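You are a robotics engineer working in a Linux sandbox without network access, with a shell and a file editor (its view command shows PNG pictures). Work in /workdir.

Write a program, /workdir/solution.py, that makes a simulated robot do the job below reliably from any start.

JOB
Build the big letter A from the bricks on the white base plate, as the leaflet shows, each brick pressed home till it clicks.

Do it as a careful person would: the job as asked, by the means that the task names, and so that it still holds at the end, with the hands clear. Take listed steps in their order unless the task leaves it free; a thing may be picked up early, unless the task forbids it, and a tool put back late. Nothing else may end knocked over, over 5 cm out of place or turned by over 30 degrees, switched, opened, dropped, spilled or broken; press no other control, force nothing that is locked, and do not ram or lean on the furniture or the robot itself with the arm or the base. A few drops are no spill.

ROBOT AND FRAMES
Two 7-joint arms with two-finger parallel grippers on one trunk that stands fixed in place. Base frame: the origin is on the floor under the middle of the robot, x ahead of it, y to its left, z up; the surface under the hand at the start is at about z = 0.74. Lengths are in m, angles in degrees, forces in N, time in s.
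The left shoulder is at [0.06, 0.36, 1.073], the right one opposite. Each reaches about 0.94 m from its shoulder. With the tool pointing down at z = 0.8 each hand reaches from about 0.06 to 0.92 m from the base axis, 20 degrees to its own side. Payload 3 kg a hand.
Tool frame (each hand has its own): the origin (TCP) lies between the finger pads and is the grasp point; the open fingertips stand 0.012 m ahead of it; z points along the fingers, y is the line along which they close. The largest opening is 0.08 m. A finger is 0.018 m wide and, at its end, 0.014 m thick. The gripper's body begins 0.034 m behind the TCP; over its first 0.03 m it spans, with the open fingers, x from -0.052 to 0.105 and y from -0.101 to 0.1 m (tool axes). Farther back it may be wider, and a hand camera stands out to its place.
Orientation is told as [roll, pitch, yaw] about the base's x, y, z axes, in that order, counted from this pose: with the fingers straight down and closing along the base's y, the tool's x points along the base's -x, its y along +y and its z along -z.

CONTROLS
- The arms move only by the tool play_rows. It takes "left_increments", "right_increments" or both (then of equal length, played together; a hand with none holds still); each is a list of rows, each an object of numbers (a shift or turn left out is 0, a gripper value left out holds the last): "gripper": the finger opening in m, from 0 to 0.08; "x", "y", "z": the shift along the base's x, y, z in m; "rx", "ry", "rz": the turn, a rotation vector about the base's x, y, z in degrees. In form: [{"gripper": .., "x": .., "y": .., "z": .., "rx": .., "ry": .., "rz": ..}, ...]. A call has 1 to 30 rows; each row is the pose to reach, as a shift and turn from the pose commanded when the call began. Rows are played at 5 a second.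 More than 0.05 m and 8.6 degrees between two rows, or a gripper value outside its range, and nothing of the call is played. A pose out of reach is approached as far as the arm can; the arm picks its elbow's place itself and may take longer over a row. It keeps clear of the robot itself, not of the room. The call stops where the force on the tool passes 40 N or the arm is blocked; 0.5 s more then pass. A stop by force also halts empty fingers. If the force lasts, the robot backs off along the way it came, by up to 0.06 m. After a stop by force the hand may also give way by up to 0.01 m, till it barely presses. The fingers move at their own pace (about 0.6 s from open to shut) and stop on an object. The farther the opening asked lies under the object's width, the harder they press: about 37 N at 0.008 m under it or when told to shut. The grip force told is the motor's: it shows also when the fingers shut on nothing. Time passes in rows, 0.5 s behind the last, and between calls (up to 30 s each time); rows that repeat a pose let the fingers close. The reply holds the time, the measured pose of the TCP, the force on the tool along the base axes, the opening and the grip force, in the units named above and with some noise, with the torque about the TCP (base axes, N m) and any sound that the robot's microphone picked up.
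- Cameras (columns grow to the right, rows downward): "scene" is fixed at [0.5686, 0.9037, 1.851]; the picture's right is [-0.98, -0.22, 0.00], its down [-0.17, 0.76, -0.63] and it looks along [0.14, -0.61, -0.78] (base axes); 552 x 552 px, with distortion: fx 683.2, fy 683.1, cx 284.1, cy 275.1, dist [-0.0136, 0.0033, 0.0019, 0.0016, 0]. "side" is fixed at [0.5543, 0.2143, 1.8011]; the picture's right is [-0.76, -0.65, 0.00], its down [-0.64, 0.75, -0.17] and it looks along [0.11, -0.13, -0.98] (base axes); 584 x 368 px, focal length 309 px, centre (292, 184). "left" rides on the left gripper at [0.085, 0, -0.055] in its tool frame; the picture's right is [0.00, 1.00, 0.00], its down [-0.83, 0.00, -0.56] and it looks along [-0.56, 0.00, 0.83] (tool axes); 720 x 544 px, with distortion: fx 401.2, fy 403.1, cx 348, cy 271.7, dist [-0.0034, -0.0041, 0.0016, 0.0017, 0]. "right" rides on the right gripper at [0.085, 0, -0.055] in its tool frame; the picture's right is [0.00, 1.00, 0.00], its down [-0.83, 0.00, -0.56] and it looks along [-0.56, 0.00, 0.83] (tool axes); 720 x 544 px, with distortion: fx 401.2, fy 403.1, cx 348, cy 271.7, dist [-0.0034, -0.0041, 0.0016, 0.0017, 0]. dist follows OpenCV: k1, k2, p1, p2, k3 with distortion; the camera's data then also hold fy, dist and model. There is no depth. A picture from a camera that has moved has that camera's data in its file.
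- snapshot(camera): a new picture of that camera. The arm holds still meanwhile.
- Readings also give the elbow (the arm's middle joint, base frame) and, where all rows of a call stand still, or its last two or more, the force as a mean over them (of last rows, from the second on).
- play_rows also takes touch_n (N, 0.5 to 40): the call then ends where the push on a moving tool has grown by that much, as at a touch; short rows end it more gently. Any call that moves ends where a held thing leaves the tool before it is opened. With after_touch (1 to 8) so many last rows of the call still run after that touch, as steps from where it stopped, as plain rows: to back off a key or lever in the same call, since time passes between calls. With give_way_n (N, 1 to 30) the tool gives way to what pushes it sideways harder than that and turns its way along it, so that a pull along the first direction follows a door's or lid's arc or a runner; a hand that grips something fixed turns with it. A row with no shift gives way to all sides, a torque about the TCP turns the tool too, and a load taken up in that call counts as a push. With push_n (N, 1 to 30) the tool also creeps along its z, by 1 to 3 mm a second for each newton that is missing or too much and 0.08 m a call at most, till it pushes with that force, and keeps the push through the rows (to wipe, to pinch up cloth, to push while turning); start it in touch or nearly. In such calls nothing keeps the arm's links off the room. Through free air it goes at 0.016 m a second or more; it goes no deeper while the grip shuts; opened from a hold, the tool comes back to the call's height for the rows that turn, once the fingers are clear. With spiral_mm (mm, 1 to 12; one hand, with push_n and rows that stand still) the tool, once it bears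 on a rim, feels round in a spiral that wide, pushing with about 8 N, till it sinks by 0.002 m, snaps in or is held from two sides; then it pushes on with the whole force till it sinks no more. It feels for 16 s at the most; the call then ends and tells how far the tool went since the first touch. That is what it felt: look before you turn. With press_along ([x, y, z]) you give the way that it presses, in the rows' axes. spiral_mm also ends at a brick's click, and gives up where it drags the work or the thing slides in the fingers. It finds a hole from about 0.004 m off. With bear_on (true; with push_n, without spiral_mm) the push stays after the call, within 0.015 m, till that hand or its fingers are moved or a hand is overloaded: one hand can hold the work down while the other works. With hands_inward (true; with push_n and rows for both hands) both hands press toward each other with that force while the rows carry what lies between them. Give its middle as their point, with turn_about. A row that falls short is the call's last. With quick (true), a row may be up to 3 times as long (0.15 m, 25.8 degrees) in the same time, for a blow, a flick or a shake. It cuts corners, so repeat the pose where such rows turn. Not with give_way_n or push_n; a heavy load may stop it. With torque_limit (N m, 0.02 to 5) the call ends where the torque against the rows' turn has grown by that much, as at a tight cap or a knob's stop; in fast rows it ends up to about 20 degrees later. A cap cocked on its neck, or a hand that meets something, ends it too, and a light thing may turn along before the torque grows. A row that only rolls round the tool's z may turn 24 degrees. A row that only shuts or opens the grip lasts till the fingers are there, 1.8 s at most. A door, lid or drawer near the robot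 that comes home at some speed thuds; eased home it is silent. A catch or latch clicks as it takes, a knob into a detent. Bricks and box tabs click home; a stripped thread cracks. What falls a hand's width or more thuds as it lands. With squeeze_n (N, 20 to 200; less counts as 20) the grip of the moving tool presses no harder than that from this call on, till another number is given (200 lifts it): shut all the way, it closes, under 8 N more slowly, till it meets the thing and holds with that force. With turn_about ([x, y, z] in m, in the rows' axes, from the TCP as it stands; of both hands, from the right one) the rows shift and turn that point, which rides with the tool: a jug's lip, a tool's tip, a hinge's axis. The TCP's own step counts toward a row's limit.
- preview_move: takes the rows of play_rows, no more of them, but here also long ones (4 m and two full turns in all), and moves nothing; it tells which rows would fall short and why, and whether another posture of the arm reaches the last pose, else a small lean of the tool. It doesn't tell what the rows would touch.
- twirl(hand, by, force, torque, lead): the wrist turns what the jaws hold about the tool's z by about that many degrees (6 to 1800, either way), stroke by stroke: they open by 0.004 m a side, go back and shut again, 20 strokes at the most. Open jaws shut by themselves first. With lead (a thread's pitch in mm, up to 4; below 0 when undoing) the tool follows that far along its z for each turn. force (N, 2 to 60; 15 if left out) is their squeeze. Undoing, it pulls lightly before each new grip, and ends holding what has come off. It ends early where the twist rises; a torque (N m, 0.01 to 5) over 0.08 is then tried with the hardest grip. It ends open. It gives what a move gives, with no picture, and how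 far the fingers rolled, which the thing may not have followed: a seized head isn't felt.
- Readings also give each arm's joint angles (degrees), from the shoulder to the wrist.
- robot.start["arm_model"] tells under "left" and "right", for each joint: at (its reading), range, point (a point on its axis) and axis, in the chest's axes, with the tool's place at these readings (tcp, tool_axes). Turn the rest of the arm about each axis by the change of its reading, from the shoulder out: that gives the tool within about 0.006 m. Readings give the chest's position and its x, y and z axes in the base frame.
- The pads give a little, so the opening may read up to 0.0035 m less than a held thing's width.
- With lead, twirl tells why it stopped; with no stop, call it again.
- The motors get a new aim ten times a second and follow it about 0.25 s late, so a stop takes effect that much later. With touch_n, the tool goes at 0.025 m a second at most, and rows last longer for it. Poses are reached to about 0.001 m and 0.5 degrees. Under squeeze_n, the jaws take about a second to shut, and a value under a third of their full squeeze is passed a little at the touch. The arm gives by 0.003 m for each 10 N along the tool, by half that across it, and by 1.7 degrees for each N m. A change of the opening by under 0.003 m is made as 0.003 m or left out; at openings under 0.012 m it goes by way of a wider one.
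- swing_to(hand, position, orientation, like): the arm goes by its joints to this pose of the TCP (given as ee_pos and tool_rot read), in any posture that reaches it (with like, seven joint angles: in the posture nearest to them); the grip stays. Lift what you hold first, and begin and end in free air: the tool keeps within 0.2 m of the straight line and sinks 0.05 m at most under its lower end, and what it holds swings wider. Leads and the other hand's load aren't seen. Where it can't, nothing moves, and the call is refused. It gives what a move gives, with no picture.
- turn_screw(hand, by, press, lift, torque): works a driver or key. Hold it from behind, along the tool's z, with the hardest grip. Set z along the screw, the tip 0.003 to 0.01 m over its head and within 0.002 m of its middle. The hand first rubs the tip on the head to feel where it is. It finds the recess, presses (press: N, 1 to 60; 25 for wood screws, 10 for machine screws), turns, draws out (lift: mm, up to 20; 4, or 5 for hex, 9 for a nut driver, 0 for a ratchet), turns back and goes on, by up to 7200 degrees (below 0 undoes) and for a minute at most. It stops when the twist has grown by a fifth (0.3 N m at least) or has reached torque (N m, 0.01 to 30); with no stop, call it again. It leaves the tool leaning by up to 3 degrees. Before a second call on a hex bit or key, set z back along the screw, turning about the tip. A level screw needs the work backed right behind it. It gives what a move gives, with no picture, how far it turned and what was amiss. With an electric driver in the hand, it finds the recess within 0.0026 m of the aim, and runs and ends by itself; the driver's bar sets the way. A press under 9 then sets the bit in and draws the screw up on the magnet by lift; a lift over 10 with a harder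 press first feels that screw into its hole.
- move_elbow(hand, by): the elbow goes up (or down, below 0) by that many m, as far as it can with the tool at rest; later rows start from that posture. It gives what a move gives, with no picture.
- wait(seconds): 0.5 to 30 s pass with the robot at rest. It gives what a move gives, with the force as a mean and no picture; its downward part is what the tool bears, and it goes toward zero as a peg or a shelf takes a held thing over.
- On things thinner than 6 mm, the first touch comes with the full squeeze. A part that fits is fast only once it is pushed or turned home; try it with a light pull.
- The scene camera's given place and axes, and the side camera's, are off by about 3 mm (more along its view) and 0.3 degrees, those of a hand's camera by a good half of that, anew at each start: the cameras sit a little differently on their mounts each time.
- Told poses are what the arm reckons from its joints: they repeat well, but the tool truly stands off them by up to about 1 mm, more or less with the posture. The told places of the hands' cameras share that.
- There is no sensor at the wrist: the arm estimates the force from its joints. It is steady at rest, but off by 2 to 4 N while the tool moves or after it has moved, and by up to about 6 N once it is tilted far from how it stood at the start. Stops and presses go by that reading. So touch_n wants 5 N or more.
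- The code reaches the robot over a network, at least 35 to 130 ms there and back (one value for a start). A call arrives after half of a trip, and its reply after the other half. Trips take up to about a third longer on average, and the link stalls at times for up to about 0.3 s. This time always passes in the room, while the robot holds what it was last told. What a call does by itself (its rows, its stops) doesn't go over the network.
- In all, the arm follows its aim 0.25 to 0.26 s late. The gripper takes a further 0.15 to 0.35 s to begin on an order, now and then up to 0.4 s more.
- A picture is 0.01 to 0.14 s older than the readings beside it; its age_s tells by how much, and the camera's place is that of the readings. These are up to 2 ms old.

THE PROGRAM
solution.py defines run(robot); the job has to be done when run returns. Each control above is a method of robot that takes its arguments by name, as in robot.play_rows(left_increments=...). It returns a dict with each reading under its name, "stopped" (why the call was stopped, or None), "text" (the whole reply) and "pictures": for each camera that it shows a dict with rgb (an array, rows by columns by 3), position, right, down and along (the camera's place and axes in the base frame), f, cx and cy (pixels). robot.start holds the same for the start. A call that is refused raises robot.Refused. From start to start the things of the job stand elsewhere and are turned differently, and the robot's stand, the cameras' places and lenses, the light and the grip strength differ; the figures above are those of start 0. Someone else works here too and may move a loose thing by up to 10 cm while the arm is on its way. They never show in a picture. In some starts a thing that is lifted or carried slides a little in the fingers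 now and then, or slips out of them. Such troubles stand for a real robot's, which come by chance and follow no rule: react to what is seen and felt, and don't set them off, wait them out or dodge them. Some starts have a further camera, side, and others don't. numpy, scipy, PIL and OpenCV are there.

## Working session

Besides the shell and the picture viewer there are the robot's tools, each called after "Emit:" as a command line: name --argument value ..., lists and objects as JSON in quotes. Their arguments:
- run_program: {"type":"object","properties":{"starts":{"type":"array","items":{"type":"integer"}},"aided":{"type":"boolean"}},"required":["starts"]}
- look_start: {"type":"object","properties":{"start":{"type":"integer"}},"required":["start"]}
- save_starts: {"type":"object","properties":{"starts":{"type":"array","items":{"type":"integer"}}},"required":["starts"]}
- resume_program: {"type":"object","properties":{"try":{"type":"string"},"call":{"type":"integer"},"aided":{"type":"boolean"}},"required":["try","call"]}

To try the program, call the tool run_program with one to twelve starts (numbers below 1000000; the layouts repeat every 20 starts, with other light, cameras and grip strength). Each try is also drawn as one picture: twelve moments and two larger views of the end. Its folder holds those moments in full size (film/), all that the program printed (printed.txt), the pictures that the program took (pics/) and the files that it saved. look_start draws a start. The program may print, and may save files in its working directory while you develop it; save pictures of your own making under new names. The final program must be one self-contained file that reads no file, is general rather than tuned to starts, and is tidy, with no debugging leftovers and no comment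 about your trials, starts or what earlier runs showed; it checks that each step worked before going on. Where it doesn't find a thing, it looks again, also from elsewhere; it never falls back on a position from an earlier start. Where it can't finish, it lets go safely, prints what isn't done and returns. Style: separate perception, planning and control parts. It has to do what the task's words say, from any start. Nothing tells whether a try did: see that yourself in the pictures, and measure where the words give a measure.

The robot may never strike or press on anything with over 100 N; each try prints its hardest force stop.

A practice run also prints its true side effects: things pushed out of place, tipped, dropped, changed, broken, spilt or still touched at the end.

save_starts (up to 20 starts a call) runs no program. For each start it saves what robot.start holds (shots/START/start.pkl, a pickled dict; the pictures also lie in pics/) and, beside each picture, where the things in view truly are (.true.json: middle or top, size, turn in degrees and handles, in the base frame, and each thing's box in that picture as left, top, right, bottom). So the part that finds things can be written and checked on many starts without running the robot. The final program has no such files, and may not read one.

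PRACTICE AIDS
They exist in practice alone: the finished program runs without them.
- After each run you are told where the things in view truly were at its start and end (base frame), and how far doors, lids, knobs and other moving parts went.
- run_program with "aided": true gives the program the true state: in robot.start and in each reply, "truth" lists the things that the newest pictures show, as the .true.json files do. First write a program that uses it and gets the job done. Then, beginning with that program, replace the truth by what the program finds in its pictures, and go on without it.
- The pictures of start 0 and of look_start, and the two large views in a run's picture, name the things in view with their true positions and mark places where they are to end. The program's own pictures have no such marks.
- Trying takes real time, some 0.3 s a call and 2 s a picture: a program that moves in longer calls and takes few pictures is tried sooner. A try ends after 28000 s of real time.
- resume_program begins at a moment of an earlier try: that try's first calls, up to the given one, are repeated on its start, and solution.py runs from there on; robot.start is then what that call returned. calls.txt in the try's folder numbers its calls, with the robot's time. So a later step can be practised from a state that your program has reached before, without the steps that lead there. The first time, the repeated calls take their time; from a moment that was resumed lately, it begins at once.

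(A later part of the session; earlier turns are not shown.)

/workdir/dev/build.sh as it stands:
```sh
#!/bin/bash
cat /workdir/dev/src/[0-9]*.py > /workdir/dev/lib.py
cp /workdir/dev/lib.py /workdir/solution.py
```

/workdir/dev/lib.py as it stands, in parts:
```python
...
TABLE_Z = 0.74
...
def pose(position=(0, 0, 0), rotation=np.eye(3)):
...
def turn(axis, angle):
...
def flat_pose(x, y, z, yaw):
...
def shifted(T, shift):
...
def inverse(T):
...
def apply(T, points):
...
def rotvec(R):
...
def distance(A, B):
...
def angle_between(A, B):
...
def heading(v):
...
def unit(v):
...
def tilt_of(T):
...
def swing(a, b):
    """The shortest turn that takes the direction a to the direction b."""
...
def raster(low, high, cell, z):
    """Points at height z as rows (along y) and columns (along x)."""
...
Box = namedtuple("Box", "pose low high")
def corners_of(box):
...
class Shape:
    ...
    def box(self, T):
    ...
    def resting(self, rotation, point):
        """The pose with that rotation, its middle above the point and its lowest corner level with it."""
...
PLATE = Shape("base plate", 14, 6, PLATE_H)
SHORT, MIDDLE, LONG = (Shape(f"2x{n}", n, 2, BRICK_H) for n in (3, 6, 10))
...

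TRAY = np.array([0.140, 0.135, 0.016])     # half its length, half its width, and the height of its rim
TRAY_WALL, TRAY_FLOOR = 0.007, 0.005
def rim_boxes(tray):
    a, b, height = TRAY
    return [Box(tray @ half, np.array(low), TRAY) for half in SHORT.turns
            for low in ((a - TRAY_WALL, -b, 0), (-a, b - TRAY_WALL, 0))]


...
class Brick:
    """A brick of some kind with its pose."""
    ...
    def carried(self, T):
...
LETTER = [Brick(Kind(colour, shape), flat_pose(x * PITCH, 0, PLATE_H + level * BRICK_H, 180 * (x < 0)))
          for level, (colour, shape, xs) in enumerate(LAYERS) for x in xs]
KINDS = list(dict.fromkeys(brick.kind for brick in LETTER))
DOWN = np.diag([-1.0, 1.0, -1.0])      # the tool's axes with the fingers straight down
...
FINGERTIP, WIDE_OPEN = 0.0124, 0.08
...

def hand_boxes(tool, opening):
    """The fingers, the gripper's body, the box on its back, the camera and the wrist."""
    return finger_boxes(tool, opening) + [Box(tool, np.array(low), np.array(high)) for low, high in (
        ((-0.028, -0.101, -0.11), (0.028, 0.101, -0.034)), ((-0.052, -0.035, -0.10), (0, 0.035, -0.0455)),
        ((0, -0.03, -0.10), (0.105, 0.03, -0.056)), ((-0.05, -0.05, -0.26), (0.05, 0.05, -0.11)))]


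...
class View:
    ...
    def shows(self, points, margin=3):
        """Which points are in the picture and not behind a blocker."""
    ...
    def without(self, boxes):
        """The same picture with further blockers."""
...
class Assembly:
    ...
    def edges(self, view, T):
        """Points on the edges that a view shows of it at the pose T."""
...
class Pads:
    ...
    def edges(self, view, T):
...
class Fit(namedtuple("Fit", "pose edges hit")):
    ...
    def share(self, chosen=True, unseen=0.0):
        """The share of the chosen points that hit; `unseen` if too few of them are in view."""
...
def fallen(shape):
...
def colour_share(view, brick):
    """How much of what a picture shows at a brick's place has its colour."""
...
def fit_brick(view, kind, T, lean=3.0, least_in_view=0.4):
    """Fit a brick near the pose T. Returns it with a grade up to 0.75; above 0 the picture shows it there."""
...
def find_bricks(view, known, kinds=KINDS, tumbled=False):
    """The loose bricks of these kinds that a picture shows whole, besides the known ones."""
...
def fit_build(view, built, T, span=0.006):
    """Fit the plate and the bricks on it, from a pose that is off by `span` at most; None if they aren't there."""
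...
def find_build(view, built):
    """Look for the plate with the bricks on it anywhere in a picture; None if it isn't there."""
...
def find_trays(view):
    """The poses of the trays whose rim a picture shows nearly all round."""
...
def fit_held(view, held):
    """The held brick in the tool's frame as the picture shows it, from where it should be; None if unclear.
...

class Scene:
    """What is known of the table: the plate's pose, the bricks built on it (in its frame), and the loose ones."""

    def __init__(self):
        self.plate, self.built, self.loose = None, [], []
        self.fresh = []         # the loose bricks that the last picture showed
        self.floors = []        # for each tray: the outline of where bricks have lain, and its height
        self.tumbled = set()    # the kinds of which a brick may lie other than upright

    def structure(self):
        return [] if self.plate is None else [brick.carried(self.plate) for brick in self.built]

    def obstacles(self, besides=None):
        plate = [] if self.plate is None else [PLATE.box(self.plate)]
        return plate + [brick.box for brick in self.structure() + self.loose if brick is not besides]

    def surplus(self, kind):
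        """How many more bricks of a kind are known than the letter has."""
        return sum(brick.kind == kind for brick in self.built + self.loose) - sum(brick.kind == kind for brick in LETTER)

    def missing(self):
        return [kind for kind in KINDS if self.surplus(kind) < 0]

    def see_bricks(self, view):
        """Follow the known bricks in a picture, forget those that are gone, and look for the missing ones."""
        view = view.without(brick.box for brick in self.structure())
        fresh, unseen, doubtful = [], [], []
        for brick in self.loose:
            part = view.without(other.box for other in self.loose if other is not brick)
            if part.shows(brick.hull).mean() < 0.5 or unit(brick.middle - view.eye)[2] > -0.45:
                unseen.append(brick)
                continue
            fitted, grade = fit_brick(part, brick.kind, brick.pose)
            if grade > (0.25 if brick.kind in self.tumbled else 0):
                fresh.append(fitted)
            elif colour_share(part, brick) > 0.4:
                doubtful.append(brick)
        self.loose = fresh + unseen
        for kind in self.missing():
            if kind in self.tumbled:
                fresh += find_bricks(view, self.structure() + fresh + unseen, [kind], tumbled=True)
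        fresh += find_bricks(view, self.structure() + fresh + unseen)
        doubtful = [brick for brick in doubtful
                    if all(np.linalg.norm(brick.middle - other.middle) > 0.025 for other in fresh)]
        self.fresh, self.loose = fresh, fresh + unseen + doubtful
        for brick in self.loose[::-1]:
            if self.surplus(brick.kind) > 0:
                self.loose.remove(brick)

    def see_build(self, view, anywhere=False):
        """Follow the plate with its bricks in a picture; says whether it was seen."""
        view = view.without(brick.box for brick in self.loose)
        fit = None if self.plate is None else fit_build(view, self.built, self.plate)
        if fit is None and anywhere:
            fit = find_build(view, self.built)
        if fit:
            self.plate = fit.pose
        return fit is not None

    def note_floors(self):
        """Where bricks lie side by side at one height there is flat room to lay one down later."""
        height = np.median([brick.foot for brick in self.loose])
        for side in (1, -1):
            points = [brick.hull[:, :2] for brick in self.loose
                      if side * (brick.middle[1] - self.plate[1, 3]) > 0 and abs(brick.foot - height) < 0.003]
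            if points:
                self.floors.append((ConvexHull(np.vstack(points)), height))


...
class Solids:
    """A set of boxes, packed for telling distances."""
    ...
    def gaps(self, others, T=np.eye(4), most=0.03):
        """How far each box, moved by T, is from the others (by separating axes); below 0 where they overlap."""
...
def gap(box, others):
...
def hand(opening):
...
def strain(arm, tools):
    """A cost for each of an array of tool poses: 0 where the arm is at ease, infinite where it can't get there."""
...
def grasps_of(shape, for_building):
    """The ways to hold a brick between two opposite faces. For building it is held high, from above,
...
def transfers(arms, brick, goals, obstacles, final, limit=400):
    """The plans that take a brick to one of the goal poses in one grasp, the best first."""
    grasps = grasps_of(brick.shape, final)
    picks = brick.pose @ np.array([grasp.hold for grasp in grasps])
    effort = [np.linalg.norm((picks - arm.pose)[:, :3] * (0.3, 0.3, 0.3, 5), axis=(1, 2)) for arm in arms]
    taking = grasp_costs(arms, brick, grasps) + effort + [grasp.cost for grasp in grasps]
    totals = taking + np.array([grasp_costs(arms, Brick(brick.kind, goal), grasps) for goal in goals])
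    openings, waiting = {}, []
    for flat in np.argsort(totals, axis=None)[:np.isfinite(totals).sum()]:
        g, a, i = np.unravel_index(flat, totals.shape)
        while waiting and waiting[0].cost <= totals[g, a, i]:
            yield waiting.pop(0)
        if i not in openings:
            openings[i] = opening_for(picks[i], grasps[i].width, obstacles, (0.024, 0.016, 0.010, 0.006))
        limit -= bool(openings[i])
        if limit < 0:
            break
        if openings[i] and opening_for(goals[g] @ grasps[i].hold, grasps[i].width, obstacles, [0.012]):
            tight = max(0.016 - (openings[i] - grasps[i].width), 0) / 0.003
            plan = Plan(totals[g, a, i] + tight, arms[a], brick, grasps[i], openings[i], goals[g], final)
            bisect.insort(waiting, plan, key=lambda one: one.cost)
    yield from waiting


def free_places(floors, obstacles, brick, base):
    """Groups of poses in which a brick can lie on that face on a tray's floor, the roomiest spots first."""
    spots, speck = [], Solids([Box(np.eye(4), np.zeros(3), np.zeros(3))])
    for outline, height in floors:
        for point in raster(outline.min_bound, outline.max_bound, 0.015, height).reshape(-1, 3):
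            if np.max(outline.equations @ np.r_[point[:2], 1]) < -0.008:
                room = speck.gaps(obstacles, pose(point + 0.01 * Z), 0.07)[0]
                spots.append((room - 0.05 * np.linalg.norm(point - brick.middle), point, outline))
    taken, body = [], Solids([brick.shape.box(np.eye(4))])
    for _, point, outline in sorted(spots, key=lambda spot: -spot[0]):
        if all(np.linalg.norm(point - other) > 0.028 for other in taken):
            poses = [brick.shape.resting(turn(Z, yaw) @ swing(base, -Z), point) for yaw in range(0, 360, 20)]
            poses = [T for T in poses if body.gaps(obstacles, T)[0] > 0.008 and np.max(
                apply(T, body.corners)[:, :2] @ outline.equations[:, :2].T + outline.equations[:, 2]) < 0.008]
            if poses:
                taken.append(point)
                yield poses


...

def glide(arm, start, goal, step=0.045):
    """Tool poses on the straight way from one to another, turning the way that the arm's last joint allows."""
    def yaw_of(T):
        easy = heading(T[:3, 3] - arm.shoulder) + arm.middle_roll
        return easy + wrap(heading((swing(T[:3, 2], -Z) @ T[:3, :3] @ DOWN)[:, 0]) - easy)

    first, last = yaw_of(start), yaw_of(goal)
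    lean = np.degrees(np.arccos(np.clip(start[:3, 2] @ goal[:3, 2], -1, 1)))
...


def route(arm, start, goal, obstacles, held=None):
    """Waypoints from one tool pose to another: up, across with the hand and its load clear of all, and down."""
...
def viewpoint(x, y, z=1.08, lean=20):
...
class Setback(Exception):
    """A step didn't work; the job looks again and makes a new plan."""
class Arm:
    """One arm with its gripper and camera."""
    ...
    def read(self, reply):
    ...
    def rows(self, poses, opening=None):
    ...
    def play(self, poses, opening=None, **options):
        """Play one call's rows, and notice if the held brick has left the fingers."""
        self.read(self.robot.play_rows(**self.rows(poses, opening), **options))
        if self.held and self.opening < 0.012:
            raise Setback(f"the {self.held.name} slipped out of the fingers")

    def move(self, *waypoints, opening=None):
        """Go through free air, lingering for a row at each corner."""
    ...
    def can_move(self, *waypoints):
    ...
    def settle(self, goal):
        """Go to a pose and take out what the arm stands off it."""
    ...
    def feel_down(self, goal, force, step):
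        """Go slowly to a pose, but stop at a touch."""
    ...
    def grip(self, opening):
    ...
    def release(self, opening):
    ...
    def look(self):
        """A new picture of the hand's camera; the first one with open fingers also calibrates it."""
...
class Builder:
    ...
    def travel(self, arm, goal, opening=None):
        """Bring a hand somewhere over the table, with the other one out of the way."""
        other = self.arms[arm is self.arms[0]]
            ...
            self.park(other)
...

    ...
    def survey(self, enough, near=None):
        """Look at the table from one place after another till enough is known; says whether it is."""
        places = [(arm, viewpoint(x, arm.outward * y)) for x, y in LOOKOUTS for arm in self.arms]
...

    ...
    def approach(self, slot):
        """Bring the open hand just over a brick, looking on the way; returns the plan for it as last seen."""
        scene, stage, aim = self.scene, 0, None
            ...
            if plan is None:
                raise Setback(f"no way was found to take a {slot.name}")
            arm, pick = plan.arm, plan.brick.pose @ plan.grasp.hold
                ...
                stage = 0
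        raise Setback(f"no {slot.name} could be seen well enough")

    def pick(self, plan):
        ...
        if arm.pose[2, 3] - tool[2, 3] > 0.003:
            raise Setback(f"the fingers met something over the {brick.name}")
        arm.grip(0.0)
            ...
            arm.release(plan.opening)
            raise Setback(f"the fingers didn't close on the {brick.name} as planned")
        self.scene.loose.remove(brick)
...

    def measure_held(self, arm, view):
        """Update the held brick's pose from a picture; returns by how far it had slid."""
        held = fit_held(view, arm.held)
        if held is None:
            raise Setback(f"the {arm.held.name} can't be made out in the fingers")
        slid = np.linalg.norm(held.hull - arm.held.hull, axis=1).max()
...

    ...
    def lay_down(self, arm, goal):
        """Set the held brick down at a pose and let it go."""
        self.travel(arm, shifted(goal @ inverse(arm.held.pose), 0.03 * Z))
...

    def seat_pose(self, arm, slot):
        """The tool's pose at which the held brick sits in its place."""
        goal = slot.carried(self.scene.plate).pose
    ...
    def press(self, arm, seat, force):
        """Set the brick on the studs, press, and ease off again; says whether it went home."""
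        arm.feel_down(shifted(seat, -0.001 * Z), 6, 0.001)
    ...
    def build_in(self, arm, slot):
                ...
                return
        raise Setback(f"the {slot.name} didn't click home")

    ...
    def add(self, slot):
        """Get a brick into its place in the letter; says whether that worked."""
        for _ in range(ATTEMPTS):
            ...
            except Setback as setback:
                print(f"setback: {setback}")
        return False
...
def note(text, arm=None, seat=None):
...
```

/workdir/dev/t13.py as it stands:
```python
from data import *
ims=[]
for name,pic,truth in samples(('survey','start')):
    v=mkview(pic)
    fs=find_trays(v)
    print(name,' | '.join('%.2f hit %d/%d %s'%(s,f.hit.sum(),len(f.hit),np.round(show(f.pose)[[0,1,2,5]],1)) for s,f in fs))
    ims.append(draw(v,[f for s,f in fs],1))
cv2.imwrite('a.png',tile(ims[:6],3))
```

```bash
cd /workdir/dev
python - <<'E'
p='/workdir/dev/src/10_geo.py'; s=open(p).read()
s=s.replace("TRAY = np.array([0.140, 0.135, 0.016]) ","TRAY = np.array([0.139, 0.134, 0.015]) ")
s=s.replace('''    a, b, height = TRAY
''','''    a, b, _ = TRAY
''')
open(p,'w').write(s)

p='/workdir/dev/src/30_find.py'; s=open(p).read()
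a=s.index('class Scene:')
s=s[:a]+'''class Scene:
    """What is known of the table: the plate's pose, the bricks built on it (in its frame), the loose ones,
    and the trays."""

    def __init__(self):
        self.plate, self.built, self.loose, self.trays = None, [], [], []
        self.fresh = []         # the loose bricks that the last picture showed
        self.felt = []          # boxes where the fingers met something that no picture explains
        self.tumbled = set()    # the kinds of which a brick may lie other than upright

    def structure(self):
        return [brick.carried(self.plate) for brick in self.built]

    def obstacles(self, besides=None):
        boxes = [brick.box for brick in self.structure() + self.loose if brick is not besides] + self.felt
        boxes += [box for tray in self.trays for box in rim_boxes(tray)]
        return boxes + ([] if self.plate is None else [PLATE.box(self.plate)])

    def floor_at(self, point):
        inside = any(np.all(np.abs(apply(inverse(tray), point))[:2] < TRAY[:2]) for tray in self.trays)
        return TABLE_Z + TRAY_FLOOR * inside

    def surplus(self, kind):
        """How many more bricks of a kind are known than the letter has."""
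        return sum(brick.kind == kind for brick in self.built + self.loose) - sum(brick.kind == kind for brick in LETTER)

    def missing(self):
        return [kind for kind in KINDS if self.surplus(kind) < 0]

    def see_trays(self, view):
        for seen in find_trays(view):
            tray = flat_pose(seen[0, 3], seen[1, 3], TABLE_Z, heading(seen[:, 0]))
            self.trays = [other for other in self.trays if distance(tray, other) > TRAY[0]] + [tray]

    def see_bricks(self, view):
        """Follow the known bricks in a picture, forget those that are gone, and look for the missing ones."""
        view = view.without(brick.box for brick in self.structure())
        fresh, unseen, doubtful = [], [], []
        for brick in self.loose:
            part = view.without(other.box for other in self.loose if other is not brick)
            sight = brick.middle - view.eye
            if part.shows(brick.hull).mean() < 0.5 or (unit(sight)[2] > -0.45 and np.linalg.norm(sight) > 0.2):
                unseen.append(brick)
                continue
            fitted, grade = fit_brick(part, brick.kind, brick.pose)
            if grade > (0.25 if brick.kind in self.tumbled else 0):
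                fresh.append(fitted)
            elif colour_share(part, brick) > 0.4:
                doubtful.append(brick)
        self.loose = fresh + unseen
        for kind in self.missing():
            if kind in self.tumbled:
                fresh += find_bricks(view, self.structure() + fresh + unseen, [kind], tumbled=True)
        fresh += find_bricks(view, self.structure() + fresh + unseen)
        doubtful = [brick for brick in doubtful
                    if all(np.linalg.norm(brick.middle - other.middle) > 0.025 for other in fresh)]
        self.fresh, self.loose = fresh, fresh + unseen + doubtful
        for brick in self.loose[::-1]:
            if self.surplus(brick.kind) > 0:
                self.loose.remove(brick)

    def see_build(self, view, anywhere=False):
        """Follow the plate with its bricks in a picture; returns the fit, or None if it wasn't seen."""
        view = view.without(brick.box for brick in self.loose)
        fit = None if self.plate is None else fit_build(view, self.built, self.plate)
        if fit is None and anywhere:
            fit = find_build(view, self.built)
        if fit:
            self.plate = fit.pose
        return fit

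    def shows_newest(self, view):
        """Whether a picture shows the brick that was built in last at its place."""
        fit = self.see_build(view, anywhere=True)
        *others, newest = self.structure()
        view = view.without(brick.box for brick in others if brick.foot > newest.foot - 0.001)
        note(f"    newest: {fit and round(fit.share(), 2)} {fit and round(fit.share(fit.edges.parts == len(self.built)), 2)} {colour_share(view, newest):.2f}")
        return bool(fit) and fit.share(fit.edges.parts == len(self.built)) > 0.5 and colour_share(view, newest) > 0.4
'''
open(p,'w').write(s)

p='/workdir/dev/src/40_plan.py'; s=open(p).read()
a=s.index('def free_places'); b=s.index('def glide')
s=s[:a]+'''def lying_poses(shape, base, point, obstacles):
    """The poses, all round, in which a shape lies on that face at a point with room about it."""
    body = Solids([shape.box(np.eye(4))])
    poses = (shape.resting(turn(Z, yaw) @ swing(base, -Z), point) for yaw in range(0, 360, 20))
    return [T for T in poses if body.gaps(obstacles, T)[0] > 0.008]


def free_spots(scene, obstacles, near, count=12):
    """Points in the trays and on the table between them that have the most room about them."""
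    corners = np.vstack([corners_of(box) for tray in scene.trays for box in rim_boxes(tray)]
                        + [corners_of(PLATE.box(scene.plate))])
    outline = ConvexHull(corners[:, :2])
    points = raster(outline.min_bound, outline.max_bound, 0.015, TABLE_Z).reshape(-1, 3)
    points = points[np.max(points[:, :2] @ outline.equations[:, :2].T + outline.equations[:, 2], 1) < -0.035]
    room = Solids([Box(pose(point), np.zeros(3), 0.03 * Z) for point in points]).gaps(obstacles, most=0.08)
    spots = []
    for point in points[np.argsort(0.04 * np.linalg.norm(points - near, axis=1) - room)]:
        if len(spots) < count and all(np.linalg.norm(point - other) > 0.04 for other in spots):
            spots.append(np.r_[point[:2], scene.floor_at(point)])
    return spots


def lowest_face(brick):
    return min([-Z, Z, Y, -Y, X, -X], key=lambda face: brick.pose[2, :3] @ face)


def leavings(arm, goals, obstacles):
    """Those of the goal poses at which an arm can leave its brick as it holds it, the easiest first."""
    tools = np.array(goals).reshape(-1, 4, 4) @ inverse(arm.held.pose)
    costs = strain(arm, tools) + [angle_between(tool, arm.pose) / 1000 for tool in tools]
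    for i in np.argsort(costs)[:np.isfinite(costs).sum()]:
        lowest = apply(tools[i], hand(WIDE_OPEN).corners)[:, 2].min()
        clear = hand(arm.opening + 0.012).gaps(obstacles, tools[i], 0.005).min() > -0.0003
        if clear and lowest > min(Brick(arm.held.kind, goals[i]).foot, TABLE_Z + TRAY_FLOOR):
            yield goals[i]


def ways_to_put_down(arm, scene):
    """Poses at which the held brick can be left for now, upright if that is possible."""
    obstacles, brick = Solids(scene.obstacles()), arm.held.carried(arm.pose)
    spots = free_spots(scene, obstacles, brick.middle)
    for base, spot in itertools.product((-Z, lowest_face(brick)), spots):
        yield from itertools.islice(leavings(arm, lying_poses(brick.shape, base, spot, obstacles), obstacles), 2)


class Planner:
    """Finds what to do next for one place in the letter."""

    def __init__(self, arms, scene, slot):
        self.arms, self.scene, self.kind, self.goal = arms, scene, slot.kind, slot.carried(scene.plate)

    def building(self, brick, obstacles):
        return transfers(self.arms, brick, [self.goal.pose @ half for half in brick.shape.turns], obstacles, True)

    def righting_in_place(self, brick, obstacles):
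        poses = lying_poses(brick.shape, -Z, np.r_[brick.middle[:2], brick.foot], obstacles)
        return transfers(self.arms, brick, poses, obstacles, False)

    def laying(self, brick, base, obstacles, onward=None):
        """The plans that lay a brick on that face at a free spot from which `onward` has a plan."""
        for spot in free_spots(self.scene, obstacles, brick.middle):
            poses = lying_poses(brick.shape, base, spot, obstacles)
            if any(transfers(self.arms, brick, poses, obstacles, False)):
                poses = [T for T in poses if onward is None or any(onward(Brick(brick.kind, T), obstacles))]
                yield from itertools.islice(transfers(self.arms, brick, poses, obstacles, False), 2)

    def plans(self):
        """The most direct ways first: build a brick in; lay it upright where it can be built in from;
        turn it part of the way; move a neighbour out of its way."""
        scene = self.scene
        on_plate = [brick for brick in scene.loose if gap(brick.box, [PLATE.box(scene.plate)]) < 0.01]
        bricks = [brick for brick in scene.loose if brick.kind == self.kind]
        bricks = {brick: Solids(scene.obstacles(brick)) for brick in [b for b in bricks if b in on_plate] or bricks}
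        yield from heapq.merge(*(self.building(*entry) for entry in bricks.items()
                                 if gap(self.goal.box, [other.box for other in on_plate if other is not entry[0]]) > 0),
                               key=lambda plan: plan.cost)
        for brick, obstacles in bricks.items():
            yield from self.laying(brick, -Z, obstacles, self.building)
        for brick, obstacles in bricks.items():
            for base in (Y, -Y, -X, X) if tilt_of(brick.pose) > 30 else ():
                yield from self.laying(brick, base, obstacles, self.righting_in_place)
        near = [other for other in scene.loose if other not in bricks
                and (other in on_plate or gap(other.box, [brick.box for brick in bricks]) < 0.025)]
        for brick in near + list(bricks):
            yield from self.laying(brick, lowest_face(brick), Solids(scene.obstacles(brick)))


'''+s[b:]
s=s.replace('''    grasps = grasps_of(brick.shape, final)
    picks =''','''    if not goals:
        return
    grasps = grasps_of(brick.shape, final)
    picks =''')
open(p,'w').write(s)

p='/workdir/dev/src/50_arm.py'; s=open(p).read()
s=s.replace('''        self.read(self.robot.play_rows(**self.rows(poses, opening), **options))
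''','''        try:
            self.read(self.robot.play_rows(**self.rows(poses, opening), **options))
        except self.robot.Refused as refusal:
            raise Setback(f"a move was refused: {refusal}") from refusal
''')
open(p,'w').write(s)
E
cat > src/60_job.py <<'E'


# ============================================================ the job

LOOKOUTS = [(0.50, 0.27), (0.62, 0.20), (0.44, 0.40), (0.50, 0.0), (0.66, 0.38), (0.38, 0.14), (0.70, 0.04)]
LOOK_HEIGHT, HOVER_HEIGHT = 0.08, 0.04
ATTEMPTS = 12           # picks for one place in the letter
PRESSES = 4             # tries to seat a brick from one grasp


class Builder:
    def __init__(self, robot):
        self.arms = [Arm(robot, "left"), Arm(robot, "right")]
        self.scene = Scene()

    # ---- getting about

    def park(self, arm):
        goal = pose((0.40, 0.46 * arm.outward, 1.04), swing(arm.pose[:3, 2], -Z) @ arm.pose[:3, :3])
        if np.isinf(strain(arm, goal[None])[0]):
            goal = pose(goal[:3, 3], DOWN)
        arm.move(*route(arm, arm.pose, goal, self.scene.obstacles(), arm.held))

    def make_room(self, arm):
        other = self.arms[arm is self.arms[0]]
        if other.outward * other.pose[1, 3] < 0.34 or other.pose[2, 3] < 0.95:
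            self.park(other)

    def way_to(self, arm, goal):
        return route(arm, arm.pose, goal, self.scene.obstacles(), arm.held)

    def travel(self, arm, goal):
        """Bring a hand somewhere over the table, with the other one out of the way."""
        self.make_room(arm)
        arm.move(*self.way_to(arm, goal), opening=None if arm.held else WIDE_OPEN)

    def survey(self, enough, near=None):
        """Look at the table from one place after another till enough is known; says whether it is."""
        scene = self.scene
        places = [(arm, viewpoint(x, arm.outward * y)) for x, y in LOOKOUTS for arm in self.arms]
        if near is not None:
            arm = self.arms[int(near[1] < 0)]
            places = [(arm, viewpoint(np.clip(near[0] + dx, 0.35, 0.7), near[1] + dy, 1.04, 10))
                      for dx, dy in ((-0.06, 0), (0.02, 0.08), (0.02, -0.08))] + places
        for arm, place in places:
            if enough():
                break
            self.travel(arm, place)
            view = arm.past_load(arm.look())
            scene.see_trays(view)
            scene.see_build(view, anywhere=True)
            scene.see_bricks(view)
            note(f"    survey {arm.side} {np.round(place[:3, 3], 2)} missing {[k.colour + k.shape.name for k in scene.missing()]}")
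        return enough()

    def search(self, kind, near=None):
        """Look for a brick that isn't where it was, at last also as one that may have fallen over."""
        scene, looks = self.scene, itertools.count()

        def found():
            if next(looks) == 2:
                scene.tumbled.add(kind)
            return scene.surplus(kind) == 0

        self.survey(found, near)

    # ---- taking a brick

    def choose(self, slot):
        """The best plan for a place in the letter that the arm can truly follow, or None."""
        for plan in itertools.islice(Planner(self.arms, self.scene, slot).plans(), 30):
            arm, hold = plan.arm, plan.grasp.hold
            pick, obstacles = plan.brick.pose @ hold, self.scene.obstacles(plan.brick)
            onward = route(arm, pick, plan.goal @ hold, obstacles, Brick(plan.brick.kind, inverse(hold)))
            self.make_room(arm)
            if arm.can_move(*route(arm, arm.pose, pick, obstacles), *onward):
                return plan
            note(f"    preview refused {arm.side} {describe(plan)}")
        return None

    def approach(self, slot):
        """Bring the open hand just over a brick, looking on the way; returns the plan for it as last seen."""
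        scene, stage, aim = self.scene, 0, None
        for _ in range(8):
            plan = self.choose(slot)
            if plan is None:
                scene.felt, scene.loose = [], [brick for brick in scene.loose if brick.kind != slot.kind]
                self.search(slot.kind)
                raise Setback(f"no way was found to take a {slot.name}")
            arm, pick = plan.arm, plan.brick.pose @ plan.grasp.hold
            as_aimed = (stage and plan.brick in scene.fresh and arm is aim[0] and angle_between(pick, aim[1]) < 30
                        and distance(pick, aim[1]) < (0.03 if stage == 1 else 0.015))
            if stage and not as_aimed:
                note(f"    not as aimed at stage {stage}: fresh {plan.brick in scene.fresh} {distance(pick, aim[1]):.3f} {angle_between(pick, aim[1]):.0f}")
            stage, aim = stage + 1 if as_aimed else 1, (arm, pick)
            if stage == 3:
                return plan
            if stage == 1:
                self.travel(arm, pick @ pose((0.02, 0, -LOOK_HEIGHT)))
            else:
                arm.move(shifted(pick, 0.032 * Z), opening=max(plan.opening, 0.06))
            before = scene.surplus(plan.brick.kind)
            scene.see_bricks(arm.look())
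            if scene.surplus(plan.brick.kind) < before:
                note("    target gone")
                self.search(plan.brick.kind, plan.brick.middle)
                stage = 0
        raise Setback(f"no {slot.name} could be seen well enough")

    def pick(self, plan):
        arm, brick = plan.arm, plan.brick
        tool = brick.pose @ plan.grasp.hold
        arm.move(shifted(tool, 0.028 * Z), opening=plan.opening)
        if abs(arm.opening - plan.opening) > 0.002:
            arm.grip(plan.opening)
        arm.feel_down(tool, 8, 0.005)
        if arm.pose[2, 3] - tool[2, 3] > 0.003:
            self.scene.felt += under_fingertips(arm.pose, arm.opening)
            raise Setback(f"the fingers met something over the {brick.name}")
        arm.grip(0.0)
        if abs(arm.opening + 0.001 - plan.grasp.width) > 0.003:
            note(f"    opening {arm.opening}")
            arm.release(plan.opening)
            arm.move(shifted(arm.pose, 0.04 * Z))
            raise Setback(f"the fingers didn't close on the {brick.name} as planned")
        self.scene.loose.remove(brick)
        self.scene.felt = []
        held = brick.carried(inverse(arm.pose))
        arm.held = held.carried(pose(-held.middle[1] * Y))

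    def measure_held(self, arm, view):
        """Update the held brick's pose from a picture; returns by how far it had slid."""
        held = fit_held(view, arm.held)
        if held is None:
            raise Setback(f"the {arm.held.name} can't be made out in the fingers")
        slid = np.linalg.norm(held.hull - arm.held.hull, axis=1).max()
        if slid > 0.0015:
            note(f"    SLID {slid * 1000:.1f} {np.round(1000 * (held.middle - arm.held.middle), 1)} {np.round(rotvec(held.pose[:3, :3] @ arm.held.pose[:3, :3].T), 1)}")
        arm.held = held
        return slid

    # ---- leaving a brick

    def lay_down(self, arm, goal):
        """Set the held brick down at a pose and let it go."""
        self.travel(arm, shifted(goal @ inverse(arm.held.pose), 0.03 * Z))
        arm.held = fit_held(arm.look(), arm.held) or arm.held
        tool = goal @ inverse(arm.held.pose)
        arm.move(shifted(tool, 0.01 * Z))
        arm.feel_down(shifted(tool, -0.004 * Z), 5, 0.002)
        note("laid", arm, tool)
        self.let_go(arm)

    def let_go(self, arm):
        laid = arm.held.carried(arm.pose)
        self.scene.loose.append(laid)
        if tilt_of(laid.pose) > 10:
            self.scene.tumbled.add(laid.kind)
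        arm.release(arm.opening + 0.013)
        arm.move(shifted(arm.pose, 0.04 * Z))

    def put_down(self, arm):
        """Free a hand of its brick."""
        self.make_room(arm)
        for goal in ways_to_put_down(arm, self.scene):
            if arm.can_move(*self.way_to(arm, goal @ inverse(arm.held.pose))):
                return self.lay_down(arm, goal)
        raise Setback(f"no place was found to leave the {arm.held.name}")

    def seat_pose(self, arm, slot):
        """The tool's pose at which the held brick sits in its place."""
        goals = [slot.carried(self.scene.plate).pose @ half for half in slot.shape.turns]
        for goal in leavings(arm, goals, Solids(self.scene.obstacles())):
            seat = goal @ inverse(arm.held.pose)
            if angle_between(seat, arm.pose) < 5 or arm.can_move(*self.way_to(arm, seat)):
                return seat
        raise Setback(f"the {slot.name} can't be built in as it is held")

    def hover(self, arm, slot):
        """Hold the brick over its place and measure both in one picture; says whether the plate was seen."""
        seat = self.seat_pose(arm, slot)
        aside = 0.045 * seat[:3, 1] * np.sign(seat[:3, 1] @ (arm.shoulder - seat[:3, 3])) * (slot.shape.high[0] > 0.03)
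        self.travel(arm, shifted(seat, HOVER_HEIGHT * Z + aside))
        view = arm.look()
        self.measure_held(arm, view)
        before = self.scene.plate
        fit = self.scene.see_build(arm.past_load(view))
        note(f"    hover {fit and round(fit.share(), 2)} {fit and fit.hit.sum()} plate moved {np.round((self.scene.plate - before)[:3, 3] * 1000, 1)} {angle_between(before, self.scene.plate):.1f}")
        return bool(fit)

    def find_plate(self):
        scene, before = self.scene, self.scene.plate
        if not self.survey(lambda: scene.plate is not before, before[:3, 3]):
            raise Setback("the plate can't be found")

    def press(self, arm, seat, force):
        """Set the brick on the studs, press, and ease off again; says whether it went home."""
        arm.feel_down(shifted(seat, -0.001 * Z), 6, 0.001)
        note("touch", arm, seat)
        start, depth = arm.pose, arm.pose[2, 3] - seat[2, 3] + force * 0.0003
        clicked = arm.clicked
        down = [shifted(start, -d * Z) for d in np.linspace(0, depth, 6)[1:]]
        arm.play(down + down[-1:] * 2)
        note("pressed", arm, seat)
        clicked |= arm.clicked
        arm.play([shifted(arm.pose, f * force * 0.0003 * Z) for f in (0.5, 1)])
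        note("eased", arm, seat)
        return clicked

    def build_in(self, arm, slot):
        """Press the held brick into its place and make sure that it is there."""
        for attempt in range(PRESSES):
            if not self.hover(arm, slot):
                self.find_plate()
                continue
            seat = self.seat_pose(arm, slot)
            spare = 0.0015 * slot.carried(self.scene.plate).pose[:3, 0] * slot.shape.sloped
            arm.move(shifted(seat, 0.028 * Z + spare), shifted(seat, 0.008 * Z + spare))
            if self.measure_held(arm, arm.look()) > 0.0006:
                seat = self.seat_pose(arm, slot)
            arm.settle(shifted(seat, 0.006 * Z))
            if self.press(arm, seat, 26 + 5 * min(attempt, 2)):
                arm.release(arm.opening + 0.013)
                self.scene.built.append(slot)
                arm.move(shifted(arm.pose, 0.05 * Z))
                return self.confirm(arm, slot)
        raise Setback(f"the {slot.name} didn't click home")

    def confirm(self, arm, slot):
        if not self.scene.shows_newest(arm.look()):
            note("    NOT CONFIRMED")

    # ---- the whole

    def recover(self):
        """Get both hands empty, and find a brick that has fallen."""
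        for arm in self.arms:
            if arm.held and arm.opening < 0.012:
                kind, arm.held = arm.held.kind, None
                note(f"    lost at {np.round(arm.pose[:3, 3], 3)}")
                self.scene.tumbled.add(kind)
                self.search(kind, arm.pose[:3, 3])
                note("    found " + str([(np.round(b.middle, 3), np.round(b.pose[2, :3], 2)) for b in self.scene.loose if b.kind == kind]))
            elif arm.held:
                self.put_down(arm)

    def add(self, slot):
        """Get a brick into its place in the letter; says whether that worked."""
        for _ in range(ATTEMPTS):
            try:
                self.recover()
                plan = self.approach(slot)
                note(f"{slot.name}: {describe(plan)}")
                self.pick(plan)
                if plan.final:
                    self.build_in(plan.arm, slot)
                    return True
                self.lay_down(plan.arm, plan.goal)
            except Setback as setback:
                print(f"setback: {setback}")
        return False

    def build(self):
        scene = self.scene
        self.survey(lambda: scene.plate is not None and len(scene.trays) > 1 and not scene.missing())
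        for slot in LETTER:
            if not self.add(slot):
                break
        for arm in self.arms:
            self.park(arm)
        print(f"built {len(scene.built)} of {len(LETTER)}")


def run(robot):
    Builder(robot).build()
E
cat >> src/90_debug.py <<'E'


def describe(plan):
    pick, leave = plan.brick.pose @ plan.grasp.hold, plan.goal @ plan.grasp.hold
    lean = lambda T: np.degrees(np.arccos(-T[2, 2]))
    return (f"{plan.arm.side} {'BUILD' if plan.final else 'LAY'} cost {plan.cost:.1f} open {plan.opening:.3f} hold {np.round(plan.grasp.hold[:3, 3] * 1000)} "
            f"from {np.round(pick[:3, 3], 3)} tilt {lean(pick):.0f} to {np.round(leave[:3, 3], 3)} tilt {lean(leave):.0f}" + ("" if plan.final else f" up {np.round(plan.goal[2, :3])}"))
E
python - <<'E'
p='/workdir/dev/src/50_arm.py'; s=open(p).read()
s+='''
    def past_load(self, view):
        """The view with the held brick as a blocker."""
        return view.without([self.held.carried(view.tool).box] if self.held else [])
'''
open(p,'w').write(s)
p='/workdir/dev/src/10_geo.py'; s=open(p).read()
s=s.replace('''def hand_boxes(''','''def under_fingertips(tool, opening):
    """Boxes for what the outer parts of the fingertips would rest on."""
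    return [Box(tool @ side, np.array((-0.009, opening / 2 + 0.011, FINGERTIP)),
                np.array((0.009, opening / 2 + 0.02, FINGERTIP + 0.02))) for side in SHORT.turns]


def hand_boxes(''')
open(p,'w').write(s)
E
./build.sh; python -c "import lib"; python -m pyflakes lib.py 2>/dev/null | head
```

```text
(no output)
```

Emit:
run_program --starts '[10]'

```text
start 10: the program ran to its end; ended at 468 s after 372 calls; force stops 12, the hardest at 91 N; side effects: big a is still touched; picture: runs/010_start10/film.png
truly, at the start (base frame, m): white base plate middle [0.536, 0.05, 0.745], turned 156.0 degrees; blue two-by-three brick middle [0.553, -0.242, 0.757], turned 1.0 degrees; blue two-by-three brick middle [0.46, -0.179, 0.757], turned -86.0 degrees; orange two-by-three brick middle [0.524, -0.357, 0.757], turned -23.0 degrees; orange two-by-three brick middle [0.461, 0.429, 0.757], turned -98.0 degrees; red two-by-three brick middle [0.455, -0.261, 0.757], turned -94.0 degrees; red two-by-three brick middle [0.544, -0.184, 0.757], turned -87.0 degrees; green two-by-three brick middle [0.531, 0.259, 0.757], turned -89.0 degrees; green two-by-three brick middle [0.454, 0.348, 0.757], turned -90.0 degrees; yellow two-by-ten brick middle [0.624, 0.366, 0.757], turned -95.0 degrees; blue two-by-three brick middle [0.565, 0.338, 0.757], turned -136.0 degrees; blue two-by-three brick middle [0.545, 0.423, 0.757], turned -92.0 degrees; orange two-by-three brick middle [0.618, -0.352, 0.757], turned -99.0 degrees; orange two-by-three brick middle [0.451, -0.343, 0.757], turned -92.0 degrees; pink two-by-six brick middle [0.626, -0.222, 0.757], turned -96.0 degrees; pink two-by-two sloped brick middle [0.448, 0.266, 0.757], turned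 -89.0 degrees
truly, at the end (base frame, m): white base plate middle [0.396, 0.46, 0.948], turned -143.0 degrees; blue two-by-three brick middle [0.553, -0.242, 0.757], turned 1.0 degrees; blue two-by-three brick middle [0.339, 0.417, 0.962], turned 37.0 degrees; orange two-by-three brick middle [0.524, -0.357, 0.757], turned -23.0 degrees; orange two-by-three brick middle [0.339, 0.417, 0.981], turned 37.0 degrees; red two-by-three brick middle [0.442, 0.493, 0.998], turned 37.0 degrees; red two-by-three brick middle [0.353, 0.426, 1.0], turned 37.0 degrees; green two-by-three brick middle [0.353, 0.426, 1.019], turned 37.0 degrees; green two-by-three brick middle [0.443, 0.493, 1.017], turned 37.0 degrees; yellow two-by-ten brick middle [0.398, 0.459, 1.037], turned 37.0 degrees; blue two-by-three brick middle [0.565, 0.338, 0.757], turned -136.0 degrees; blue two-by-three brick middle [0.454, 0.503, 0.959], turned 37.0 degrees; orange two-by-three brick middle [0.618, -0.352, 0.757], turned -99.0 degrees; orange two-by-three brick middle [0.454, 0.503, 0.979], turned 37.0 degrees; pink two-by-six brick middle [0.626, -0.222, 0.757], turned -96.0 degrees; pink two-by-two sloped brick middle [0.448, 0.265, 0.757], turned -90.0 degrees
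['yellow2x10']
    survey right [ 0.66 -0.38  1.08] missing ['yellow2x10']
    survey left [0.38 0.14 1.08] missing ['yellow2x10']
    survey right [ 0.38 -0.14  1.08] missing ['yellow2x10']
    survey left [0.7  0.04 1.08] missing ['yellow2x10']
    survey right [ 0.7  -0.04  1.08] missing ['yellow2x10']
setback: the plate can't be found
setback: the left arm was held up: stopped in row 7 (left hand): the force on the tool passed its limit at 75 N (the readings are from after the stop); the commanded pose is now the measured one
setback: the left arm was held up: stopped in row 2 (left hand): the force on the tool passed its limit at 53 N (the readings are from after the stop); the commanded pose is now the measured one
setback: the left arm was held up: stopped in row 2 (left hand): the force on the tool passed its limit at 91 N (the readings are from after the stop); the commanded pose is now the measured one
setback: the left arm was held up: stopped in row 2 (left hand): the force on the tool passed its limit at 50 N (the readings are from after the stop); the commanded pose is now the measured one
setback: the left arm was held up: stopped in row 2 (left hand): the force on the tool passed its limit at 48 N (the readings are from after the stop); the commanded pose is now the measured one
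setback: the left arm was held up: stopped in row 2 (left hand): the force on the tool passed its limit at 59 N (the readings are from after the stop); the commanded pose is now the measured one
setback: the left arm was held up: stopped in row 2 (left hand): the force on the tool passed its limit at 58 N (the readings are from after the stop); the commanded pose is now the measured one
setback: the left arm was held up: stopped in row 2 (left hand): the force on the tool passed its limit at 47 N (the readings are from after the stop); the commanded pose is now the measured one
setback: the left arm was held up: stopped in row 2 (left hand): the force on the tool passed its limit at 60 N (the readings are from after the stop); the commanded pose is now the measured one
setback: the left arm was held up: stopped in row 2 (left hand): the force on the tool passed its limit at 49 N (the readings are from after the stop); the commanded pose is now the measured one
setback: the left arm was held up: stopped in row 2 (left hand): the force on the tool passed its limit at 48 N (the readings are from after the stop); the commanded pose is now the measured one
built 8 of 16
```

```bash
cd /workdir; grep -v "survey" runs/010_start10/printed.txt | cut -c1-170 | head -90
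```

```text
blue 2x3 brick: left BUILD cost 0.2 open 0.056 hold [ 0.  0. 18.] from [0.545 0.423 0.762] tilt 0 to [0.6   0.022 0.765] tilt 0
    hover 0.98 785 plate moved [ 2.2 -0.1 -1. ] 0.2
    touch              [ 1.1 -0.3  3.3] [0.1 0.2 0.3] [2.  0.3 0. ]  stop
    pressed            [ 2.  -0.8 -0.1] [-0.1  0.   0.3] [-1.7  2.5 16.4] CLICK 
    eased              [ 0.5 -0.8  0.1] [-0.   0.1  0.4] [ 1.4 -0.6 -0.3]  
    newest: 0.95 0.79 0.98
blue 2x3 brick: left BUILD cost 0.2 open 0.056 hold [ 0.  0. 18.] from [ 0.461 -0.179  0.762] tilt 0 to [0.471 0.077 0.763] tilt 0
    hover 0.98 431 plate moved [-0.5 -0.1  0.2] 0.0
    touch              [ 0.1 -0.5  3.5] [-0.1  0.2  0.3] [ 1.4 -0.3 -1. ]  stop
    pressed            [ 0.3 -0.6  0.3] [-0.1  0.1  0.4] [ 1.1 -0.7 -0.1] CLICK stop
    eased              [ 0.1 -0.6  7.3] [-0.   0.3  0.3] [ 0.8  0.7 -2.1]  
    newest: 0.95 0.93 0.99
orange 2x3 brick: right BUILD cost 0.2 open 0.056 hold [ 0.  0. 18.] from [ 0.451 -0.343  0.762] tilt 0 to [0.601 0.015 0.783] tilt 0
    hover 0.97 819 plate moved [-1.   0.1  0.3] 0.3
    touch              [ 0.2 -0.5  3.4] [ 0.1 -0.1 -0.1] [0.9 0.3 0.8]  stop
    pressed            [1.1 0.2 0.1] [ 0.  -0.2 -0.1] [-1.9 -2.7 18.2] CLICK 
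    eased              [ 0.4 -0.4 -0. ] [ 0.  -0.2 -0.1] [1.6 0.1 1.9]  
    newest: 0.96 0.89 0.97
orange 2x3 brick: left BUILD cost 0.2 open 0.056 hold [ 0.  0. 18.] from [0.461 0.428 0.762] tilt 0 to [0.469 0.076 0.783] tilt 0
    hover 0.92 503 plate moved [-0.3 -1.4 -0.7] 0.4
    touch              [0.  0.2 3.8] [-0.1  0.1  0.3] [ 1.1  0.1 -0.5]  stop
    pressed            [ 0.1 -0.2  0.1] [0.  0.1 0.1] [-1.5  4.7 20.7] CLICK 
    eased              [-0.2  0.3  0.1] [-0.  -0.   0.1] [1.1 1.9 5.5]  
    newest: 0.95 0.98 0.98
    preview refused left left BUILD cost 1.5 open 0.056 hold [ 0.  0. 18.] from [ 0.545 -0.184  0.762] tilt 1 to [0.585 0.021 0.802] tilt 0
    preview refused left left BUILD cost 1.9 open 0.056 hold [ 0.  0. 18.] from [ 0.455 -0.26   0.762] tilt 1 to [0.585 0.021 0.802] tilt 0
red 2x3 brick: right BUILD cost 0.2 open 0.056 hold [ 0.  0. 18.] from [ 0.455 -0.261  0.762] tilt 0 to [0.585 0.021 0.802] tilt 0
    hover 0.99 829 plate moved [0.4 1.7 0.6] 0.3
    touch              [0.6 0.6 4.2] [-0.1 -0.2  0. ] [1.2 0.1 1.3]  stop
    pressed            [1.3 0.8 4.1] [-0.  -0.2  0. ] [-3.4 -3.6 23.7]  
    eased              [1.3 0.8 4.1] [ 0.  -0.1  0.1] [2.1 0.7 7.6]  
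    hover 0.99 808 plate moved [1.7 0.7 0.4] 0.1
    touch              [0.1 0.2 3.9] [-0.2 -0.1  0.3] [ 1.5 -0.2  1.9]  stop
    pressed            [1.  1.1 3.8] [-0.3 -0.3  0.2] [-3.5 -4.  26.5]  
    eased              [0.8 0.9 3.8] [-0.1 -0.3  0.3] [3.6 1.4 8.3]  
    hover 0.98 815 plate moved [ 0.4  0.3 -0.4] 0.0
    touch              [ 0.2 -0.2  4. ] [ 0.  -0.   0.2] [1.4 0.7 1.1]  stop
    pressed            [ 1.1  0.3 -0.6] [0.1 0.2 0.1] [-1.7  1.2 16.9] CLICK 
    eased              [-0.6 -0.8 -0.1] [0.  0.3 0.1] [3.  1.9 0.9]  
    newest: 0.97 0.93 0.96
red 2x3 brick: right BUILD cost 0.2 open 0.056 hold [ 0.  0. 18.] from [ 0.543 -0.183  0.762] tilt 0 to [0.484 0.07  0.803] tilt 0
    hover 0.91 702 plate moved [-0.2  0.2 -0.5] 0.1
    touch              [ 0.5 -0.4  4. ] [-0.1  0.3  0.1] [2.  2.2 0.9]  stop
    pressed            [1.4 0.6 4. ] [-0.  0.  0.] [-2.9 -3.4 25.8]  
    eased              [1.4 0.6 4. ] [ 0.1 -0.1  0. ] [1.7 1.4 8.8]  
    hover 0.89 663 plate moved [ 1.   0.5 -0.1] 0.0
    touch              [-0.3  0.1  4.4] [-0.   0.  -0.1] [1.  1.3 0.8]  stop
    pressed            [0.9 1.1 4.2] [ 0.3 -0.2 -0.1] [-3.7 -3.3 28.5]  
    eased              [0.8 1.  4.2] [ 0.3 -0.2 -0.1] [2.  3.4 7.1]  
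    hover 0.92 692 plate moved [0.7 0.6 0.3] 0.1
    touch              [-0.1  0.1  3.9] [-0.1  0.2  0.2] [ 1.1 -0.7  1.9]  stop
    pressed            [1.3 1.5 3.9] [ 0.2 -0.3 -0.2] [-4.  -6.8 31.1]  
    eased              [1.2 1.4 3.9] [ 0.2 -0.3 -0.2] [2.4 0.6 7.6]  
    hover 0.94 719 plate moved [ 0.5  1.  -0.3] 0.1
    touch              [ 0.1 -0.4  3. ] [-0.  -0.3  0.2] [ 1.  -0.2  0.6]  stop
    pressed            [ 1.   1.2 -0.1] [-0.1 -0.4 -0. ] [-2.6 -3.8 24.4] CLICK 
    eased              [-0.6 -0.5  0. ] [-0.1 -0.3 -0.2] [1.8 1.2 2. ]  
    newest: 0.94 0.88 0.96
green 2x3 brick: left BUILD cost 0.2 open 0.056 hold [ 0.  0. 18.] from [0.454 0.346 0.762] tilt 0 to [0.587 0.027 0.821] tilt 0
    hover 0.98 778 plate moved [-0.4 -1.3 -0.1] 0.4
    touch              [0.3 0.  3.3] [ 0.1 -0.2  0.3] [ 0.7 -1.2  0.7]  stop
    pressed            [ 0.8 -0.9 -0. ] [ 0.1 -0.2  0.4] [-2.6  3.  17.1] CLICK 
    eased              [0.3 0.  0.1] [ 0.1 -0.2  0.3] [ 0.2 -0.1  1.1]  
    newest: 0.97 0.98 0.95
green 2x3 brick: left BUILD cost 0.2 open 0.056 hold [ 0.  0. 18.] from [0.531 0.258 0.762] tilt 0 to [0.485 0.072 0.821] tilt 0
    hover 0.9 728 plate moved [-0.4 -0.6 -0.4] 0.2
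    touch              [-0.   0.4  3.6] [0.2 0.  0. ] [ 2.6  0.2 -0.8]  stop
    pressed            [0.3 0.4 0.1] [ 0.1 -0.1  0. ] [-1.   3.2 19.7] CLICK 
    eased              [0.5 0.4 0.1] [0.2 0.  0. ] [1.3 0.  0.8]  
    newest: 0.92 0.92 0.95
yellow 2x10 brick: left BUILD cost 0.2 open 0.056 hold [ 0.  0. 18.] from [0.624 0.365 0.762] tilt 0 to [0.535 0.049 0.84 ] tilt 0
    hover 0.85 393 plate moved [ 0.5  0.  -0.4] 0.1
    touch              [ 0.5 -0.3  3.9] [-0.1 -0.1 -0.2] [ 1.3 -0.1 -0.3]  stop
    pressed            [ 0.5 -0.8  3.5] [-0.1 -0.2 -0. ] [-1.3  3.7 24.8]  
    eased              [ 0.5 -0.8  3.5] [-0.1 -0.3 -0. ] [2.2 0.2 8.9]  
    hover None None plate moved [0. 0. 0.] 0.0
setback: the plate can't be found
setback: the left arm was held up: stopped in row 7 (left hand): the force on the tool passed its limit at 75 N (the readings are from after the stop); the commanded pose
setback: the left arm was held up: stopped in row 2 (left hand): the force on the tool passed its limit at 53 N (the readings are from after the stop); the commanded pose
setback: the left arm was held up: stopped in row 2 (left hand): the force on the tool passed its limit at 91 N (the readings are from after the stop); the commanded pose
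setback: the left arm was held up: stopped in row 2 (left hand): the force on the tool passed its limit at 50 N (the readings are from after the stop); the commanded pose
setback: the left arm was held up: stopped in row 2 (left hand): the force on the tool passed its limit at 48 N (the readings are from after the stop); the commanded pose
setback: the left arm was held up: stopped in row 2 (left hand): the force on the tool passed its limit at 59 N (the readings are from after the stop); the commanded pose
setback: the left arm was held up: stopped in row 2 (left hand): the force on the tool passed its limit at 58 N (the readings are from after the stop); the commanded pose
setback: the left arm was held up: stopped in row 2 (left hand): the force on the tool passed its limit at 47 N (the readings are from after the stop); the commanded pose
setback: the left arm was held up: stopped in row 2 (left hand): the force on the tool passed its limit at 60 N (the readings are from after the stop); the commanded pose
setback: the left arm was held up: stopped in row 2 (left hand): the force on the tool passed its limit at 49 N (the readings are from after the stop); the commanded pose
setback: the left arm was held up: stopped in row 2 (left hand): the force on the tool passed its limit at 48 N (the readings are from after the stop); the commanded pose
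built 8 of 16
```

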